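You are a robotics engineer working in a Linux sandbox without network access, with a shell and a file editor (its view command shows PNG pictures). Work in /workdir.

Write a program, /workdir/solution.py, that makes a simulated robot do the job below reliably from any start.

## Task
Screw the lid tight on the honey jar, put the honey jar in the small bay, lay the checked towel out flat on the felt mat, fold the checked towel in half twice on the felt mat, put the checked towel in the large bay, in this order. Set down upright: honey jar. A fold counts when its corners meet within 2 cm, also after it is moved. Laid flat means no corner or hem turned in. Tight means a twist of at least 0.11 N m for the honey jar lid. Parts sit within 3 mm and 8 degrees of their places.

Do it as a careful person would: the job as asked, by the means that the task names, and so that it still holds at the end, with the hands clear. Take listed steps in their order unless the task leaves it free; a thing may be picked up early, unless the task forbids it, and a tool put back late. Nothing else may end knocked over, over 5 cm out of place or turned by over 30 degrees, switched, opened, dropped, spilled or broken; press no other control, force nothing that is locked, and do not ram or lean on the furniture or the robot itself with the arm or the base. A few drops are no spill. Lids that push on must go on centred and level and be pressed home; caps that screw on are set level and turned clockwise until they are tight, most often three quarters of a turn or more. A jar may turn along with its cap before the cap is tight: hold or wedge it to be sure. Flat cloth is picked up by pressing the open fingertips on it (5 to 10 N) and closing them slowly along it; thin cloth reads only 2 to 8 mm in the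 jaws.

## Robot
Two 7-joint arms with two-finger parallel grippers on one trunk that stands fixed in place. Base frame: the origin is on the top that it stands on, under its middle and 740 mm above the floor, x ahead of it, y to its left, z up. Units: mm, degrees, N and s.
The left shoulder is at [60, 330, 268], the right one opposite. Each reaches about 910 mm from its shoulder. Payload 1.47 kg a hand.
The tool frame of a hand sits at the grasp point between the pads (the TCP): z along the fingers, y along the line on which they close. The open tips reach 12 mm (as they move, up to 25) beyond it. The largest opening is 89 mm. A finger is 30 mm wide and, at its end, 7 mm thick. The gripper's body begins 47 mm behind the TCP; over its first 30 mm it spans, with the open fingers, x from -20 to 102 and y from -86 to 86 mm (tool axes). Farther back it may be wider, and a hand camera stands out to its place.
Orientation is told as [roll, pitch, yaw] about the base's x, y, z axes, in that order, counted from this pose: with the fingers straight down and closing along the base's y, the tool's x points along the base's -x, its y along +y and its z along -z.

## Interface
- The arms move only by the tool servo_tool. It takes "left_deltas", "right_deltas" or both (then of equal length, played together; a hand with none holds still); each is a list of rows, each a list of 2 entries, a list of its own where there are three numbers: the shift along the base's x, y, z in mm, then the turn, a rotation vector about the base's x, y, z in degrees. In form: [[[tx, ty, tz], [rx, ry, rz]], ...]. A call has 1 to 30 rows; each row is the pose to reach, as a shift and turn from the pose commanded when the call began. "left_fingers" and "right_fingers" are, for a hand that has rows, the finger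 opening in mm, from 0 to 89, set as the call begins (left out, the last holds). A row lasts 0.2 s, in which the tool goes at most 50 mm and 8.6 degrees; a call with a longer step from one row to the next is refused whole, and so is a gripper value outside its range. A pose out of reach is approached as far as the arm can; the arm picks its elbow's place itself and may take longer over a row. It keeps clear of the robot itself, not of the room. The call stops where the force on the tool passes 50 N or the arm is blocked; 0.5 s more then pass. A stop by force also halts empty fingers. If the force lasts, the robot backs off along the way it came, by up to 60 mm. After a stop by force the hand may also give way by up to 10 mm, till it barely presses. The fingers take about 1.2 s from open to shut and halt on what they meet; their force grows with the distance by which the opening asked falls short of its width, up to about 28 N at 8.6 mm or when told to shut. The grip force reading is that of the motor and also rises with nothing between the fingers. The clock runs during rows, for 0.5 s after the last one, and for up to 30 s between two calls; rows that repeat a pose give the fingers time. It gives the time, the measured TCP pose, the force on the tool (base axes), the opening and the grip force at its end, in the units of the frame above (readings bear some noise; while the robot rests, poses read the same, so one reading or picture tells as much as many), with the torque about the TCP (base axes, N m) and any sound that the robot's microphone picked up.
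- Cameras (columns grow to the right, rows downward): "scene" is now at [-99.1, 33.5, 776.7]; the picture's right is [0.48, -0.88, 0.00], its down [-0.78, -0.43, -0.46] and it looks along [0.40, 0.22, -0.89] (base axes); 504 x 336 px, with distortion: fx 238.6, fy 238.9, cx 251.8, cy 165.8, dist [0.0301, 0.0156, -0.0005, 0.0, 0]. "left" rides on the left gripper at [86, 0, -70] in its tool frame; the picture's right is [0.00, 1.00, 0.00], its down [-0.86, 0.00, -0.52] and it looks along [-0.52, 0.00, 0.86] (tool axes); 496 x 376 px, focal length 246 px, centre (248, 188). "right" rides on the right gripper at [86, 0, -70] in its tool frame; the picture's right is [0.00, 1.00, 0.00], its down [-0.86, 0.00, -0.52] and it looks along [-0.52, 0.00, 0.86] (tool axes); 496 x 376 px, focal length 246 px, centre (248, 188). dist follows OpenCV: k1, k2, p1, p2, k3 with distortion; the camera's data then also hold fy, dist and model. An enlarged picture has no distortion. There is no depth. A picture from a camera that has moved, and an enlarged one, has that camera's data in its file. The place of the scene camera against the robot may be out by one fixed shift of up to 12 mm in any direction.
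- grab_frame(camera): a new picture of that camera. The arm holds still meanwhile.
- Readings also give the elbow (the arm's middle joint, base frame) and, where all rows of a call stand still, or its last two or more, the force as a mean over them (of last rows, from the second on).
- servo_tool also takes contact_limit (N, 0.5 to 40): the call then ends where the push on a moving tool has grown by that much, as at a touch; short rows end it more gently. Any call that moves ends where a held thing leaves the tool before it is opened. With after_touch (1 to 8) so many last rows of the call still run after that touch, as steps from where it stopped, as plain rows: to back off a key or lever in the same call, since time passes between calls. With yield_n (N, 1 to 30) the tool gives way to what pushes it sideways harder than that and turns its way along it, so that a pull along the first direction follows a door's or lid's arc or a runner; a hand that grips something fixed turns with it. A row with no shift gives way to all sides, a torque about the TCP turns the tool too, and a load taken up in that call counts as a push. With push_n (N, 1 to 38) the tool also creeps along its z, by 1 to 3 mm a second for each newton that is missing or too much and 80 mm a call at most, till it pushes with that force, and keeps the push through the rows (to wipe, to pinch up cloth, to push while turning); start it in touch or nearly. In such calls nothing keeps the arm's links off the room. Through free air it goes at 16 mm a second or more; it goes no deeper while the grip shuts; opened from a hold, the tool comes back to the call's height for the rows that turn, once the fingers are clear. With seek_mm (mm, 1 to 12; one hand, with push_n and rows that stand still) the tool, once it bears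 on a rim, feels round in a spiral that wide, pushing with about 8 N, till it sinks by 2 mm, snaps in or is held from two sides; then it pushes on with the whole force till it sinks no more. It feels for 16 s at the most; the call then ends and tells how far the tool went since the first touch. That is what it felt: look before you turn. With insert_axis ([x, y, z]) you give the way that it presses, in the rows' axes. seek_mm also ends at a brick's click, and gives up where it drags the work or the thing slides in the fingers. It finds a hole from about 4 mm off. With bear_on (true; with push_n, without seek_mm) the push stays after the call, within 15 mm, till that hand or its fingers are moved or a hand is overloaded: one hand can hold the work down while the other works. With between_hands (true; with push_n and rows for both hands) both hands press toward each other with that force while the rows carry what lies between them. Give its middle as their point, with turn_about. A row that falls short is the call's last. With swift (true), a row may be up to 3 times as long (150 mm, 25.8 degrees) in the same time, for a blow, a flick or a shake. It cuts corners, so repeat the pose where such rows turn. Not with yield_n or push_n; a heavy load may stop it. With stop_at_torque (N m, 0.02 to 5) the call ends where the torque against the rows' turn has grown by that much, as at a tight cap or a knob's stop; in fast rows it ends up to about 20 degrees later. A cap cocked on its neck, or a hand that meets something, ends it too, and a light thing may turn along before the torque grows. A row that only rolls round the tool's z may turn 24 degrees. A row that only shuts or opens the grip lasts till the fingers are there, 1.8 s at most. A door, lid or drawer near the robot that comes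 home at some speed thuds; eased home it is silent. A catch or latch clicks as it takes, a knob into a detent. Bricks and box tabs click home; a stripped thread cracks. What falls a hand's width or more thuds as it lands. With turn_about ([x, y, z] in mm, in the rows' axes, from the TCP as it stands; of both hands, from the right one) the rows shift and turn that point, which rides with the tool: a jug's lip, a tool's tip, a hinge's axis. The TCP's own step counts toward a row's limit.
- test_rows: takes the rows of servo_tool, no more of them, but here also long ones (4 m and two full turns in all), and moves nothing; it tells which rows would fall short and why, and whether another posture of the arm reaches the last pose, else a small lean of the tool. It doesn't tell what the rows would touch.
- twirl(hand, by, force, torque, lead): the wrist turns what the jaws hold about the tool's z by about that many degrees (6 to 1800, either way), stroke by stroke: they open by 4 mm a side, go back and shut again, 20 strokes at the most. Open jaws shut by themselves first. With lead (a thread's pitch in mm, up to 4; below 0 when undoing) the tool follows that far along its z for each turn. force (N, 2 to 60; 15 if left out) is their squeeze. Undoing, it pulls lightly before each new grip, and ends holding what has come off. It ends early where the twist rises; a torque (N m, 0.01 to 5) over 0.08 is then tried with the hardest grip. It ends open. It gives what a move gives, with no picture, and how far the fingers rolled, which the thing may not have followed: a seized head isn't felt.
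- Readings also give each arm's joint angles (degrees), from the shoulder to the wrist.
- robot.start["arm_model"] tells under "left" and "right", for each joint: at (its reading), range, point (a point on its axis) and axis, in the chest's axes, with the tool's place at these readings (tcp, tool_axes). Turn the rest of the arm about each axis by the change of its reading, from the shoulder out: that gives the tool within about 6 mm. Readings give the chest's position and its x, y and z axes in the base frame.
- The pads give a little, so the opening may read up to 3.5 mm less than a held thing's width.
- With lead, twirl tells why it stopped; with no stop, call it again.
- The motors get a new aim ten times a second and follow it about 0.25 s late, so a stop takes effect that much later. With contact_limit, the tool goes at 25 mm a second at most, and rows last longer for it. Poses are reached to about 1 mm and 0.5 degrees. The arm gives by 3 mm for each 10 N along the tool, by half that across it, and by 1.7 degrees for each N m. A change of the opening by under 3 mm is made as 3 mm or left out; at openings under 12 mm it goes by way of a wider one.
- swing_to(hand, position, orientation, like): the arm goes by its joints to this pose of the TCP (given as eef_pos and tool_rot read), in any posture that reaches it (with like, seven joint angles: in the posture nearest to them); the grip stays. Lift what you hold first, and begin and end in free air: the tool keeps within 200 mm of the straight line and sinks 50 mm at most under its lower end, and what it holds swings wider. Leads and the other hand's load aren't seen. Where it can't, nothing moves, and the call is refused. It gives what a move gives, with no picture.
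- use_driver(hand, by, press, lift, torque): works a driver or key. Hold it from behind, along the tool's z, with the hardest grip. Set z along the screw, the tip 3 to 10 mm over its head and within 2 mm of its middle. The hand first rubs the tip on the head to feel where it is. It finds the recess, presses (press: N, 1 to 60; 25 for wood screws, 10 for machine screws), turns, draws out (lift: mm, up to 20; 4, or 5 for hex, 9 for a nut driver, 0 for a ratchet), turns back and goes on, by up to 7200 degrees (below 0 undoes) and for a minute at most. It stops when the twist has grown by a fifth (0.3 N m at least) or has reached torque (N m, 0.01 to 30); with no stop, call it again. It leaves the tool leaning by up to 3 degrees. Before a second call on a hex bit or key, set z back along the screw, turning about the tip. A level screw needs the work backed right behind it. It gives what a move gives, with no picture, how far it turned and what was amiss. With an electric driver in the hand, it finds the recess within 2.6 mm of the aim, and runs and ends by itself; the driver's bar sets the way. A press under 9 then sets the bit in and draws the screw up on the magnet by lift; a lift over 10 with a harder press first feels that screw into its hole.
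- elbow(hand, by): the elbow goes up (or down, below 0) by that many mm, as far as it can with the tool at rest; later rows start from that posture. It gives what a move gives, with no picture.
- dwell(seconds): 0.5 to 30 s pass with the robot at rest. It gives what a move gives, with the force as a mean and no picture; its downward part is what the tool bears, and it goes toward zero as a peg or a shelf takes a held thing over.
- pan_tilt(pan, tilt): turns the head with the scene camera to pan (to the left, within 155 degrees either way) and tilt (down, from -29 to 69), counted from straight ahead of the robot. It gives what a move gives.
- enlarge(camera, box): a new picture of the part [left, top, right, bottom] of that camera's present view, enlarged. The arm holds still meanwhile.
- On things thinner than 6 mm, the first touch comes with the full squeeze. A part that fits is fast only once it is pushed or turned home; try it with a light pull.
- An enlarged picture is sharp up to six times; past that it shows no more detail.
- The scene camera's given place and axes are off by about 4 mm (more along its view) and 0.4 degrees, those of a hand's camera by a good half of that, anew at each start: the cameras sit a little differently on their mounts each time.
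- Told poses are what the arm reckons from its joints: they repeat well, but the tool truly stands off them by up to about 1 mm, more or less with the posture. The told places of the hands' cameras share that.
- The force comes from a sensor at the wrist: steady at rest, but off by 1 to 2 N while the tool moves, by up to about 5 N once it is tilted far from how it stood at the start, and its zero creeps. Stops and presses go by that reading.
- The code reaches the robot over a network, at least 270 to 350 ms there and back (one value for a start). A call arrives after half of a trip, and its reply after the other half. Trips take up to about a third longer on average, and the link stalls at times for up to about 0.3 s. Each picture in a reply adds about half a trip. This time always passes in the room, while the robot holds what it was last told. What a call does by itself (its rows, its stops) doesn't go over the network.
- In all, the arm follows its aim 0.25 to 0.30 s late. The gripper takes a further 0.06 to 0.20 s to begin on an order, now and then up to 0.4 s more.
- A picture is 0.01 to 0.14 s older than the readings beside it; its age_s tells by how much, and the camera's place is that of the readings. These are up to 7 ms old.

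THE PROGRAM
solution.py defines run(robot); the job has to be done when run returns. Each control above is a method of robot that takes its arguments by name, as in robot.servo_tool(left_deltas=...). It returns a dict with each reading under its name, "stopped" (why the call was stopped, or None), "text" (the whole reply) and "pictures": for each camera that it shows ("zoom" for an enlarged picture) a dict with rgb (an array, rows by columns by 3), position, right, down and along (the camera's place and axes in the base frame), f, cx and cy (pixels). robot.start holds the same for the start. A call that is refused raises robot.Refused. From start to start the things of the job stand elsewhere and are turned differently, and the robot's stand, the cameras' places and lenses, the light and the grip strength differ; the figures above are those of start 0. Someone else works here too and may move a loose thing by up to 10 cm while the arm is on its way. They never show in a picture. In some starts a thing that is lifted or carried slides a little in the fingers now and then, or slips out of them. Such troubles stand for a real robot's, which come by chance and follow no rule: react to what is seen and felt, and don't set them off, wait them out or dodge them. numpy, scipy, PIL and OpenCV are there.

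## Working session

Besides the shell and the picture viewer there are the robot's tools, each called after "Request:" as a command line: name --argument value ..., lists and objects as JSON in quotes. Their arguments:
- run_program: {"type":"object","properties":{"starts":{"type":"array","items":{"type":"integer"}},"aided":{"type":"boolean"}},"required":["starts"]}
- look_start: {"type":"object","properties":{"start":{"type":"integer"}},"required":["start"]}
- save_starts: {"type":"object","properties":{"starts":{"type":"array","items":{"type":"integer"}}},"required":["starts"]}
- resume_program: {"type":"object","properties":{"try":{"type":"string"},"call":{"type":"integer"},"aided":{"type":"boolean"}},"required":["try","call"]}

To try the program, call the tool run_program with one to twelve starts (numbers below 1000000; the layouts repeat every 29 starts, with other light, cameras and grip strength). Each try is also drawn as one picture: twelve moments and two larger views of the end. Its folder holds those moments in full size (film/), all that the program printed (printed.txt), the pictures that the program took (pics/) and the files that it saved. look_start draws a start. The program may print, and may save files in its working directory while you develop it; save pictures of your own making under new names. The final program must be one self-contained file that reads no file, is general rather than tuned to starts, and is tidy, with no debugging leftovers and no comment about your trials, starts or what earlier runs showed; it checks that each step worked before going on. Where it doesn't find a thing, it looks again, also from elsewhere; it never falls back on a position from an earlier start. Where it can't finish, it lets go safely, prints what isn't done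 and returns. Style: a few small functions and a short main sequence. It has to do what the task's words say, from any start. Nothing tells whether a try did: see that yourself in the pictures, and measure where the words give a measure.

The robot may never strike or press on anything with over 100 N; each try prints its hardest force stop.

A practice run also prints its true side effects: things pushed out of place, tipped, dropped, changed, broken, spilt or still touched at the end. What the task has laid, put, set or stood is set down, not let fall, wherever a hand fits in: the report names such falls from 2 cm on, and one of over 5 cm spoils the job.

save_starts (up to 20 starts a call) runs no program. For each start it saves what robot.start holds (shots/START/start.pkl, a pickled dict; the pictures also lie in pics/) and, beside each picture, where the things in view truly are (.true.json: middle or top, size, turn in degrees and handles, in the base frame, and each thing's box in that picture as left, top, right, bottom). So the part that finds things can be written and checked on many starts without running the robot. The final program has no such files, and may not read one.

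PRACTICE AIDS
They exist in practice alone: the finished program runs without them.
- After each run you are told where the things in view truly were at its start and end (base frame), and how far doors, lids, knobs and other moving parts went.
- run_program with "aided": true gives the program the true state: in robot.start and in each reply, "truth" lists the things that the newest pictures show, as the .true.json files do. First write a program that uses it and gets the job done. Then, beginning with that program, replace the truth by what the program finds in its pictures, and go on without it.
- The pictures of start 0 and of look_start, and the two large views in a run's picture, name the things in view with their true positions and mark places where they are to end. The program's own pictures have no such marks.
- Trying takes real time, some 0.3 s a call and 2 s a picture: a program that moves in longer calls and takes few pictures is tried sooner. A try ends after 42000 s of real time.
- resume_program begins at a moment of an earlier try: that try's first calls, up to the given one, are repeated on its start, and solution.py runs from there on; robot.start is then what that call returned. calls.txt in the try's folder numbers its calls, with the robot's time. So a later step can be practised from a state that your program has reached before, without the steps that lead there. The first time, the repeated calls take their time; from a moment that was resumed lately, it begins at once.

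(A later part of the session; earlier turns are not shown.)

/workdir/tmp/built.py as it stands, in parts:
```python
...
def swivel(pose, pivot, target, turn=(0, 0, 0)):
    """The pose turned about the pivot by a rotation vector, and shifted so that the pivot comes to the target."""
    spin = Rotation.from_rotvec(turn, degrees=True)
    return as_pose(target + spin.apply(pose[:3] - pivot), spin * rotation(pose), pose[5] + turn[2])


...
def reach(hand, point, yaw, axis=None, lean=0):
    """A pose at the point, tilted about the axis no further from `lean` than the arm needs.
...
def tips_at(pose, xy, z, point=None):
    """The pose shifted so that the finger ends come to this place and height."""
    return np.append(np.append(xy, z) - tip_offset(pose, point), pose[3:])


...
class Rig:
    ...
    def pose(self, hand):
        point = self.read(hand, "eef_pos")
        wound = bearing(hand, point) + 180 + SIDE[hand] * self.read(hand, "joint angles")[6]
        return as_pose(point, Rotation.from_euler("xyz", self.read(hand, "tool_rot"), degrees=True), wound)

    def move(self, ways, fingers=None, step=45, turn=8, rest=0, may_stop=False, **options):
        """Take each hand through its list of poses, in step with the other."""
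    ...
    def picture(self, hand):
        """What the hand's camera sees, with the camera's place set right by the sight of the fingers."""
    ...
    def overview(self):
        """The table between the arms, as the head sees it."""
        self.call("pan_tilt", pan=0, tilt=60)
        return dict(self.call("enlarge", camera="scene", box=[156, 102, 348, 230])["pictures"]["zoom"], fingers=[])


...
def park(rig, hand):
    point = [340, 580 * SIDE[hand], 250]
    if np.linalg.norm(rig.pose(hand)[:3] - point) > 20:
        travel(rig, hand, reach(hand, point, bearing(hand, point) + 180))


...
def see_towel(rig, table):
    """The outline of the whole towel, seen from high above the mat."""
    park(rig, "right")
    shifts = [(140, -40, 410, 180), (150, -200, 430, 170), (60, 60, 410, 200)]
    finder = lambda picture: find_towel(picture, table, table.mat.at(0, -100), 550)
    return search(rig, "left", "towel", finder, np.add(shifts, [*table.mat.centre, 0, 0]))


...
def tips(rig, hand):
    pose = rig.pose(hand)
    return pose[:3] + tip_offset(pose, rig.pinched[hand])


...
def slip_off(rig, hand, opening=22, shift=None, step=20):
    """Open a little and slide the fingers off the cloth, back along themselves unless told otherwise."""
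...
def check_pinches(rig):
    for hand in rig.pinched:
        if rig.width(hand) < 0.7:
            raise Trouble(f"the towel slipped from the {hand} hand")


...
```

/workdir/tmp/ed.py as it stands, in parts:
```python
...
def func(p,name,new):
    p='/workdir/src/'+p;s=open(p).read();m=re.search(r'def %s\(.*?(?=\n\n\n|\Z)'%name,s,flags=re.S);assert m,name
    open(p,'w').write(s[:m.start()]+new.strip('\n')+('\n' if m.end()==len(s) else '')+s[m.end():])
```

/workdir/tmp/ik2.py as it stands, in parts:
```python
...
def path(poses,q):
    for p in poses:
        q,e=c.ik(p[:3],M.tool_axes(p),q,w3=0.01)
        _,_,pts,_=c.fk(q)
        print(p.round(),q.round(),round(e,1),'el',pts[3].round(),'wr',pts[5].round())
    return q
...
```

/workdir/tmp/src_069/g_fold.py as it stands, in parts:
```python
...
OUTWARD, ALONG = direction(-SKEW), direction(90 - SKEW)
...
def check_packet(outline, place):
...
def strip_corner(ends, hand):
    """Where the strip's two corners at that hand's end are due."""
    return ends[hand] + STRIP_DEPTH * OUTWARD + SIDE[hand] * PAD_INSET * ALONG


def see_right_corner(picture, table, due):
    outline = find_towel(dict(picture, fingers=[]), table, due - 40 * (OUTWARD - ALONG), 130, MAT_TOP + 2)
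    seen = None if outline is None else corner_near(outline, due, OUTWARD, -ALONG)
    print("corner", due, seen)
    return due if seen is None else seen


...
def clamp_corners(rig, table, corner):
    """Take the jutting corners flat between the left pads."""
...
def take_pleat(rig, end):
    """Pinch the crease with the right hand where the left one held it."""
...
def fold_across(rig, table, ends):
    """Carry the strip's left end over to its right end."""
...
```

```bash
cd /workdir; rm -r tmp/src_069; python3 - <<'E'
import sys;sys.path.insert(0,'tmp')
from ed import sub,func
func('g_fold.py','fold_across','''def fold_across(rig, table, ends):
    """Carry the strip's left end over to its right end."""
    clamp_corners(rig, table, strip_corner(ends, "left"))
    take_pleat(rig, ends["left"])
    check_pinches(rig)
    poses, starts = {hand: rig.pose(hand) for hand in HANDS}, {hand: tips(rig, hand)[:2] for hand in HANDS}
    mirrored = {hand: np.array([1, -1]) * ([OUTWARD, ALONG] @ (starts[hand] - strip_corner(ends, "left"))) for hand in HANDS}
    shorts = {"left": VARIANT.get("lag", 40), "right": VARIANT.get("short", 55)}

    def pose_at(hand, corner, short, share, z, turn):
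        goal = corner + (mirrored[hand] * [0.98, 1] + [0, short]) @ [OUTWARD, ALONG]
        turn = turn if hand == "left" else min(2 * share, 1) * (VARIANT.get("lean", 20) - np.linalg.norm(poses[hand][3:5]))
        turned = swivel(poses[hand], poses[hand][:3], poses[hand][:3], [*(turn * OUTWARD), 0])
        return tips_at(turned, starts[hand] + share * (goal - starts[hand]), z, rig.pinched[hand])

    def carry_end(corner, *stages):
        rig.move({hand: [pose_at(hand, corner, shorts[hand], *stage) for stage in stages] for hand in HANDS}, step=22, turn=6)
        check_pinches(rig)

    corner, high = strip_corner(ends, "right"), VARIANT.get("high", 30)
    carry_end(corner, (0.04, 45, 5), (0.27, 115, 35), (0.55, 150, 55), (0.8, 85 + high / 2, 55))
    corner = see_right_corner(rig.picture("left"), table, corner)
    carry_end(corner, (1, high, 55))
    rig.overview()
    slip_off(rig, "right")
    rig.picture("right")
    rig.go("right", np.array([300, -330, 170, 0, 0, 230]))
    park(rig, "right")
    rig.overview()
    rig.go("left", pose_at("left", corner, VARIANT.get("spare", 4), 1, 19, 122), step=10, turn=4)
    rig.picture("left")
    slip_off(rig, "left", 14, np.append(45 * OUTWARD, 0), 15)
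    rig.picture("left")
    rig.go("left", rig.pose("left") + [0, 0, 50, 0, 0, 0], reach("left", [*corner, CLEAR_HEIGHT], 180))
    rig.picture("left")
    return check_packet(see_towel(rig, table), "on the mat")''')
import json
V={}
for s,(short,high,lag,spare) in zip([33,39,44,49,31,38,4,10,15,20,2,9],
  [(55,20,30,4),(70,35,45,4),(85,60,60,4),(55,35,30,8),(70,60,60,8),(45,20,30,8),(70,20,45,4),(60,45,45,8),(100,70,70,4),(70,35,30,8),(55,60,45,4),(85,35,60,8)]):
    V[s]=dict(slack=60,short=short,high=high,lag=lag,spare=spare,openings=[36,46,56]);V[s]['raise']=52
json.dump(dict(minutes=66,variants=V,tries=2),open('tmp/batch.json','w'))
E
sed -i 's/VARIANT.get("lean", 20)/VARIANT.get("lean", 14)/' src/g_fold.py
V="{'short':85,'high':60,'lag':60}" MAT=315,160 python3 tmp/fake.py | tail -4; V="{'short':45,'high':20,'lag':30}" MAT=215,110 python3 tmp/fake.py | tail -4; cp -r src tmp/src_069; cmp solution.py tmp/batch.py; grep -c "short" src/g_fold.py; cat tmp/batch.json | cut -c1-200
```

```text
side [array([359.8, 179.4]), array([518.5, 118.5])]
clamp 4
packet in the large bay [397.   39.2] [170. 235.] 0.9999998880377163
388.10000000000036 196
side [array([259.8, 146.3]), array([418.5,  85.4])]
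clamp 4
packet in the large bay [297.    6.2] [170. 235.] 0.9999998818806548
384.6000000000004 195
5
{"minutes": 66, "variants": {"33": {"slack": 60, "short": 55, "high": 20, "lag": 30, "spare": 4, "openings": [36, 46, 56], "raise": 52}, "39": {"slack": 60, "short": 70, "high": 35, "lag": 45, "spare"
```

Request:
run_program --starts '[33,39,44,49,31,38,4,10,15,20,2,9]' --aided true

```text
start 33: the program ran to its end; ended at 397 s after 195 calls; force stops 0; side effects: none; picture: runs/069_start33/film.png
truly, at the start (base frame, mm): honey jar middle [177.0, -198.0, 31.0], turned 28.0 degrees; honey jar lid middle [354.0, -243.0, 6.0], turned 29.0 degrees; small bay top [477.0, 585.0, 6.0], turned 90.0 degrees; checked towel middle [368.0, 128.0, 25.0], its own corners [[231.0, 103.0, 11.0], [325.0, 172.0, 4.0], [457.0, 140.0, 4.0], [394.0, 41.0, 4.0]], 25% lying open; felt mat top [315.0, 160.0, 3.0], turned 90.0 degrees; large bay top [280.0, 585.0, 6.0], turned 90.0 degrees
truly, at the end (base frame, mm): honey jar middle [177.0, -198.0, 31.0], turned 28.0 degrees; honey jar lid middle [347.0, -263.0, 6.0], turned 6.0 degrees; small bay top [477.0, 585.0, 6.0], turned 90.0 degrees; checked towel middle [290.0, 585.0, 12.0], its own corners [[184.0, 668.0, 9.0], [220.0, 634.0, 7.0], [182.0, 665.0, 7.0], [184.0, 669.0, 8.0]], 26% lying open; felt mat top [315.0, 160.0, 3.0], turned 90.0 degrees; large bay top [280.0, 585.0, 6.0], turned 90.0 degrees; gift tray middle [325.0, 585.0, 20.0], turned -90.0 degrees
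TROUBLE late

start 39: the program ran to its end; ended at 416 s after 190 calls; force stops 0; side effects: gift towel is still touched; picture: runs/069_start39/film.png
truly, at the start (base frame, mm): honey jar middle [233.0, -311.0, 31.0], turned -116.0 degrees; honey jar lid middle [242.0, -209.0, 6.0], turned -127.0 degrees; small bay top [427.0, 535.0, 6.0], turned 90.0 degrees; checked towel middle [229.0, 156.0, 27.0], its own corners [[117.0, 96.0, 7.0], [178.0, 189.0, 4.0], [331.0, 215.0, 4.0], [274.0, 43.0, 16.0]], 26% lying open; felt mat top [265.0, 110.0, 3.0], turned 90.0 degrees
truly, at the end (base frame, mm): honey jar middle [233.0, -311.0, 31.0], turned -116.0 degrees; honey jar lid middle [234.0, -230.0, 6.0], turned -125.0 degrees; small bay top [427.0, 535.0, 6.0], turned 90.0 degrees; checked towel middle [335.0, -158.0, 347.0], its own corners [[263.0, -115.0, 297.0], [361.0, -174.0, 96.0], [337.0, -156.0, 205.0], [272.0, -120.0, 550.0]], 14% lying open; felt mat top [265.0, 110.0, 3.0], turned 90.0 degrees; large bay top [230.0, 535.0, 6.0], turned 90.0 degrees
TROUBLE late

start 44: the program ran to its end; ended at 441 s after 213 calls; force stops 0; side effects: gift towel is still touched; picture: runs/069_start44/film.png
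truly, at the start (base frame, mm): honey jar middle [161.0, -212.0, 31.0], turned -149.0 degrees; honey jar lid middle [347.0, -220.0, 6.0], turned -170.0 degrees; small bay top [477.0, 585.0, 6.0], turned 90.0 degrees; checked towel middle [333.0, 252.0, 25.0], its own corners [[266.0, 152.0, 4.0], [282.0, 270.0, 4.0], [417.0, 322.0, 4.0], [446.0, 172.0, 4.0]], 27% lying open; felt mat top [315.0, 160.0, 3.0], turned 90.0 degrees; large bay top [280.0, 585.0, 6.0], turned 90.0 degrees; gift tray middle [325.0, 585.0, 20.0], turned -90.0 degrees
truly, at the end (base frame, mm): honey jar middle [161.0, -212.0, 31.0], turned -149.0 degrees; honey jar lid middle [345.0, -220.0, 6.0], turned -168.0 degrees; small bay top [477.0, 585.0, 6.0], turned 90.0 degrees; checked towel middle [403.0, 48.0, 11.0], its own corners [[434.0, -84.0, 4.0], [418.0, -66.0, 41.0], [424.0, -72.0, 25.0], [437.0, -81.0, 6.0]], 24% lying open; felt mat top [315.0, 160.0, 3.0], turned 90.0 degrees; gift tray middle [325.0, 585.0, 20.0], turned -90.0 degrees
TROUBLE late

start 49: the program ran to its end; ended at 403 s after 192 calls; force stops 1, the hardest at 66 N; side effects: none; picture: runs/069_start49/film.png
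truly, at the start (base frame, mm): honey jar middle [362.0, -256.0, 31.0], turned -84.0 degrees; honey jar lid middle [268.0, -283.0, 6.0], turned -29.0 degrees; small bay top [477.0, 535.0, 6.0], turned 90.0 degrees; checked towel middle [276.0, 119.0, 26.0], its own corners [[146.0, 82.0, 4.0], [232.0, 179.0, 4.0], [394.0, 146.0, 4.0], [351.0, 1.0, 4.0]], 27% lying open; felt mat top [315.0, 110.0, 3.0], turned 90.0 degrees; large bay top [280.0, 535.0, 6.0], turned 90.0 degrees
truly, at the end (base frame, mm): honey jar middle [323.0, -288.0, 26.0], turned -100.0 degrees; honey jar lid middle [267.0, -284.0, 6.0], turned -31.0 degrees; small bay top [477.0, 535.0, 6.0], turned 90.0 degrees; checked towel middle [401.0, 9.0, 8.0], its own corners [[425.0, -113.0, 15.0], [431.0, -113.0, 4.0], [430.0, -113.0, 6.0], [435.0, -112.0, 11.0]], 26% lying open; felt mat top [315.0, 110.0, 3.0], turned 90.0 degrees; large bay top [280.0, 535.0, 6.0], turned 90.0 degrees
TROUBLE late

start 31: the program ran to its end; ended at 391 s after 184 calls; force stops 1, the hardest at 57 N; side effects: none; picture: runs/069_start31/film.png
truly, at the start (base frame, mm): honey jar middle [203.0, -225.0, 31.0], turned -80.0 degrees; honey jar lid middle [373.0, -234.0, 6.0], turned 128.0 degrees; small bay top [427.0, 535.0, 6.0], turned 90.0 degrees; checked towel middle [244.0, 157.0, 24.0], its own corners [[109.0, 134.0, 12.0], [196.0, 207.0, 4.0], [356.0, 174.0, 4.0], [263.0, 82.0, 14.0]], 27% lying open; felt mat top [265.0, 110.0, 3.0], turned 90.0 degrees; gift tray middle [275.0, 535.0, 20.0], turned -90.0 degrees
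truly, at the end (base frame, mm): honey jar middle [180.0, -216.0, 31.0], turned -74.0 degrees; honey jar lid middle [382.0, -269.0, 6.0], turned 173.0 degrees; small bay top [427.0, 535.0, 6.0], turned 90.0 degrees; checked towel middle [244.0, 531.0, 10.0], its own corners [[147.0, 616.0, 18.0], [149.0, 615.0, 8.0], [125.0, 607.0, 7.0], [149.0, 618.0, 10.0]], 27% lying open; felt mat top [265.0, 110.0, 3.0], turned 90.0 degrees; large bay top [230.0, 535.0, 6.0], turned 90.0 degrees; gift tray middle [275.0, 535.0, 20.0], turned -90.0 degrees
TROUBLE late

start 38: the program ran to its end; ended at 399 s after 195 calls; force stops 0; side effects: none; picture: runs/069_start38/film.png
truly, at the start (base frame, mm): honey jar middle [185.0, -224.0, 31.0], turned 149.0 degrees; honey jar lid middle [430.0, -226.0, 6.0], turned -54.0 degrees; small bay top [477.0, 585.0, 6.0], turned 90.0 degrees; checked towel middle [293.0, 192.0, 25.0], its own corners [[167.0, 142.0, 12.0], [238.0, 237.0, 4.0], [385.0, 206.0, 4.0], [381.0, 105.0, 4.0]], 25% lying open; felt mat top [315.0, 160.0, 3.0], turned 90.0 degrees; large bay top [280.0, 585.0, 6.0], turned 90.0 degrees; gift tray middle [325.0, 585.0, 20.0], turned -90.0 degrees
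truly, at the end (base frame, mm): honey jar middle [185.0, -224.0, 31.0], turned 149.0 degrees; honey jar lid middle [430.0, -226.0, 6.0], turned -54.0 degrees; small bay top [477.0, 585.0, 6.0], turned 90.0 degrees; checked towel middle [301.0, 582.0, 10.0], its own corners [[204.0, 657.0, 13.0], [171.0, 652.0, 13.0], [191.0, 667.0, 10.0], [204.0, 653.0, 14.0]], 28% lying open; felt mat top [315.0, 160.0, 3.0], turned 90.0 degrees; large bay top [280.0, 585.0, 6.0], turned 90.0 degrees; gift tray middle [325.0, 585.0, 20.0], turned -90.0 degrees
DONE

start 4: the program ran to its end; ended at 420 s after 196 calls; force stops 0; side effects: gift towel is still touched; picture: runs/069_start4/film.png
truly, at the start (base frame, mm): honey jar middle [177.0, -198.0, 31.0], turned 28.0 degrees; honey jar lid middle [354.0, -243.0, 6.0], turned 29.0 degrees; small bay top [477.0, 585.0, 6.0], turned 90.0 degrees; checked towel middle [368.0, 128.0, 25.0], its own corners [[231.0, 103.0, 11.0], [325.0, 172.0, 4.0], [457.0, 140.0, 4.0], [394.0, 41.0, 4.0]], 25% lying open; felt mat top [315.0, 160.0, 3.0], turned 90.0 degrees; large bay top [280.0, 585.0, 6.0], turned 90.0 degrees; gift tray middle [325.0, 585.0, 20.0], turned -90.0 degrees
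truly, at the end (base frame, mm): honey jar middle [177.0, -198.0, 31.0], turned 28.0 degrees; honey jar lid middle [356.0, -249.0, 6.0], turned 35.0 degrees; small bay top [477.0, 585.0, 6.0], turned 90.0 degrees; checked towel middle [404.0, 42.0, 9.0], its own corners [[433.0, -83.0, 4.0], [434.0, -72.0, 35.0], [433.0, -72.0, 33.0], [434.0, -84.0, 6.0]], 25% lying open; felt mat top [315.0, 160.0, 3.0], turned 90.0 degrees; large bay top [280.0, 585.0, 6.0], turned 90.0 degrees
TROUBLE late

start 10: the program ran to its end; ended at 320 s after 145 calls; force stops 0; side effects: gift towel is still touched; picture: runs/069_start10/film.png
truly, at the start (base frame, mm): honey jar middle [233.0, -311.0, 31.0], turned -116.0 degrees; honey jar lid middle [242.0, -209.0, 6.0], turned -127.0 degrees; small bay top [427.0, 535.0, 6.0], turned 90.0 degrees; checked towel middle [229.0, 156.0, 27.0], its own corners [[117.0, 96.0, 7.0], [178.0, 189.0, 4.0], [331.0, 215.0, 4.0], [274.0, 43.0, 16.0]], 26% lying open; felt mat top [265.0, 110.0, 3.0], turned 90.0 degrees; large bay top [230.0, 535.0, 6.0], turned 90.0 degrees
truly, at the end (base frame, mm): honey jar middle [233.0, -311.0, 31.0], turned -116.0 degrees; checked towel middle [286.0, -15.0, 12.0], its own corners [[437.0, 92.0, 10.0], [217.0, -221.0, 29.0], [457.0, -140.0, 4.0], [234.0, 248.0, 29.0]], 56% lying open; felt mat top [265.0, 110.0, 3.0], turned 90.0 degrees; large bay top [230.0, 535.0, 6.0], turned 90.0 degrees; gift tray middle [275.0, 535.0, 20.0], turned -90.0 degrees
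TROUBLE late

start 15: the program ran to its end; ended at 356 s after 166 calls; force stops 0; side effects: none; picture: runs/069_start15/film.png
truly, at the start (base frame, mm): honey jar middle [161.0, -212.0, 31.0], turned -149.0 degrees; honey jar lid middle [347.0, -220.0, 6.0], turned -170.0 degrees; small bay top [477.0, 585.0, 6.0], turned 90.0 degrees; checked towel middle [333.0, 252.0, 25.0], its own corners [[266.0, 152.0, 4.0], [282.0, 270.0, 4.0], [417.0, 322.0, 4.0], [446.0, 172.0, 4.0]], 27% lying open; felt mat top [315.0, 160.0, 3.0], turned 90.0 degrees; large bay top [280.0, 585.0, 6.0], turned 90.0 degrees; gift tray middle [325.0, 585.0, 20.0], turned -90.0 degrees
truly, at the end (base frame, mm): honey jar middle [161.0, -212.0, 31.0], turned -149.0 degrees; honey jar lid middle [343.0, -225.0, 6.0], turned -146.0 degrees; small bay top [477.0, 585.0, 6.0], turned 90.0 degrees; checked towel middle [477.0, 123.0, -4.0], its own corners [[324.0, -106.0, 7.0], [359.0, 328.0, 4.0], [598.0, 330.0, -69.0], [568.0, -84.0, -67.0]], 78% lying open; felt mat top [315.0, 160.0, 3.0], turned 90.0 degrees; gift tray middle [325.0, 585.0, 20.0], turned -90.0 degrees
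TROUBLE late

start 20: the program ran to its end; ended at 341 s after 165 calls; force stops 0; side effects: none; picture: runs/069_start20/film.png
truly, at the start (base frame, mm): honey jar middle [362.0, -256.0, 31.0], turned -84.0 degrees; honey jar lid middle [268.0, -283.0, 6.0], turned -29.0 degrees; small bay top [477.0, 535.0, 6.0], turned 90.0 degrees; checked towel middle [276.0, 119.0, 26.0], its own corners [[146.0, 82.0, 4.0], [232.0, 179.0, 4.0], [394.0, 146.0, 4.0], [351.0, 1.0, 4.0]], 27% lying open; felt mat top [315.0, 110.0, 3.0], turned 90.0 degrees; large bay top [280.0, 535.0, 6.0], turned 90.0 degrees; gift tray middle [325.0, 535.0, 20.0], turned -90.0 degrees
truly, at the end (base frame, mm): honey jar middle [362.0, -256.0, 31.0], turned -84.0 degrees; honey jar lid middle [268.0, -283.0, 6.0], turned -29.0 degrees; small bay top [477.0, 535.0, 6.0], turned 90.0 degrees; checked towel middle [286.0, 531.0, 10.0], its own corners [[166.0, 597.0, 7.0], [189.0, 619.0, 9.0], [190.0, 622.0, 10.0], [186.0, 611.0, 9.0]], 27% lying open; felt mat top [315.0, 110.0, 3.0], turned 90.0 degrees; large bay top [280.0, 535.0, 6.0], turned 90.0 degrees; gift tray middle [325.0, 535.0, 20.0], turned -90.0 degrees
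DONE

start 2: the program ran to its end; ended at 386 s after 184 calls; force stops 1, the hardest at 57 N; side effects: none; picture: runs/069_start2/film.png
truly, at the start (base frame, mm): honey jar middle [203.0, -225.0, 31.0], turned -80.0 degrees; honey jar lid middle [373.0, -234.0, 6.0], turned 128.0 degrees; small bay top [427.0, 535.0, 6.0], turned 90.0 degrees; checked towel middle [244.0, 157.0, 24.0], its own corners [[109.0, 134.0, 12.0], [196.0, 207.0, 4.0], [356.0, 174.0, 4.0], [263.0, 82.0, 14.0]], 27% lying open; felt mat top [265.0, 110.0, 3.0], turned 90.0 degrees; gift tray middle [275.0, 535.0, 20.0], turned -90.0 degrees
truly, at the end (base frame, mm): honey jar middle [185.0, -218.0, 31.0], turned -77.0 degrees; honey jar lid middle [373.0, -234.0, 6.0], turned 128.0 degrees; small bay top [427.0, 535.0, 6.0], turned 90.0 degrees; checked towel middle [240.0, 538.0, 14.0], its own corners [[139.0, 596.0, 16.0], [144.0, 614.0, 13.0], [106.0, 586.0, 7.0], [143.0, 593.0, 12.0]], 26% lying open; felt mat top [265.0, 110.0, 3.0], turned 90.0 degrees; large bay top [230.0, 535.0, 6.0], turned 90.0 degrees; gift tray middle [275.0, 535.0, 20.0], turned -90.0 degrees
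DONE

start 9: the program ran to its end; ended at 502 s after 254 calls; force stops 0; side effects: gift towel is still touched; picture: runs/069_start9/film.png
truly, at the start (base frame, mm): honey jar middle [185.0, -224.0, 31.0], turned 149.0 degrees; honey jar lid middle [430.0, -226.0, 6.0], turned -54.0 degrees; small bay top [477.0, 585.0, 6.0], turned 90.0 degrees; checked towel middle [293.0, 192.0, 25.0], its own corners [[167.0, 142.0, 12.0], [238.0, 237.0, 4.0], [385.0, 206.0, 4.0], [381.0, 105.0, 4.0]], 25% lying open; felt mat top [315.0, 160.0, 3.0], turned 90.0 degrees; large bay top [280.0, 585.0, 6.0], turned 90.0 degrees; gift tray middle [325.0, 585.0, 20.0], turned -90.0 degrees
truly, at the end (base frame, mm): honey jar middle [185.0, -224.0, 31.0], turned 149.0 degrees; honey jar lid middle [430.0, -226.0, 6.0], turned -53.0 degrees; small bay top [477.0, 585.0, 6.0], turned 90.0 degrees; checked towel middle [363.0, 126.0, 6.0], its own corners [[206.0, -104.0, 6.0], [208.0, 352.0, 4.0], [494.0, 353.0, 4.0], [495.0, -100.0, 4.0]], 94% lying open; felt mat top [315.0, 160.0, 3.0], turned 90.0 degrees; gift tray middle [325.0, 585.0, 20.0], turned -90.0 degrees
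TROUBLE late
```

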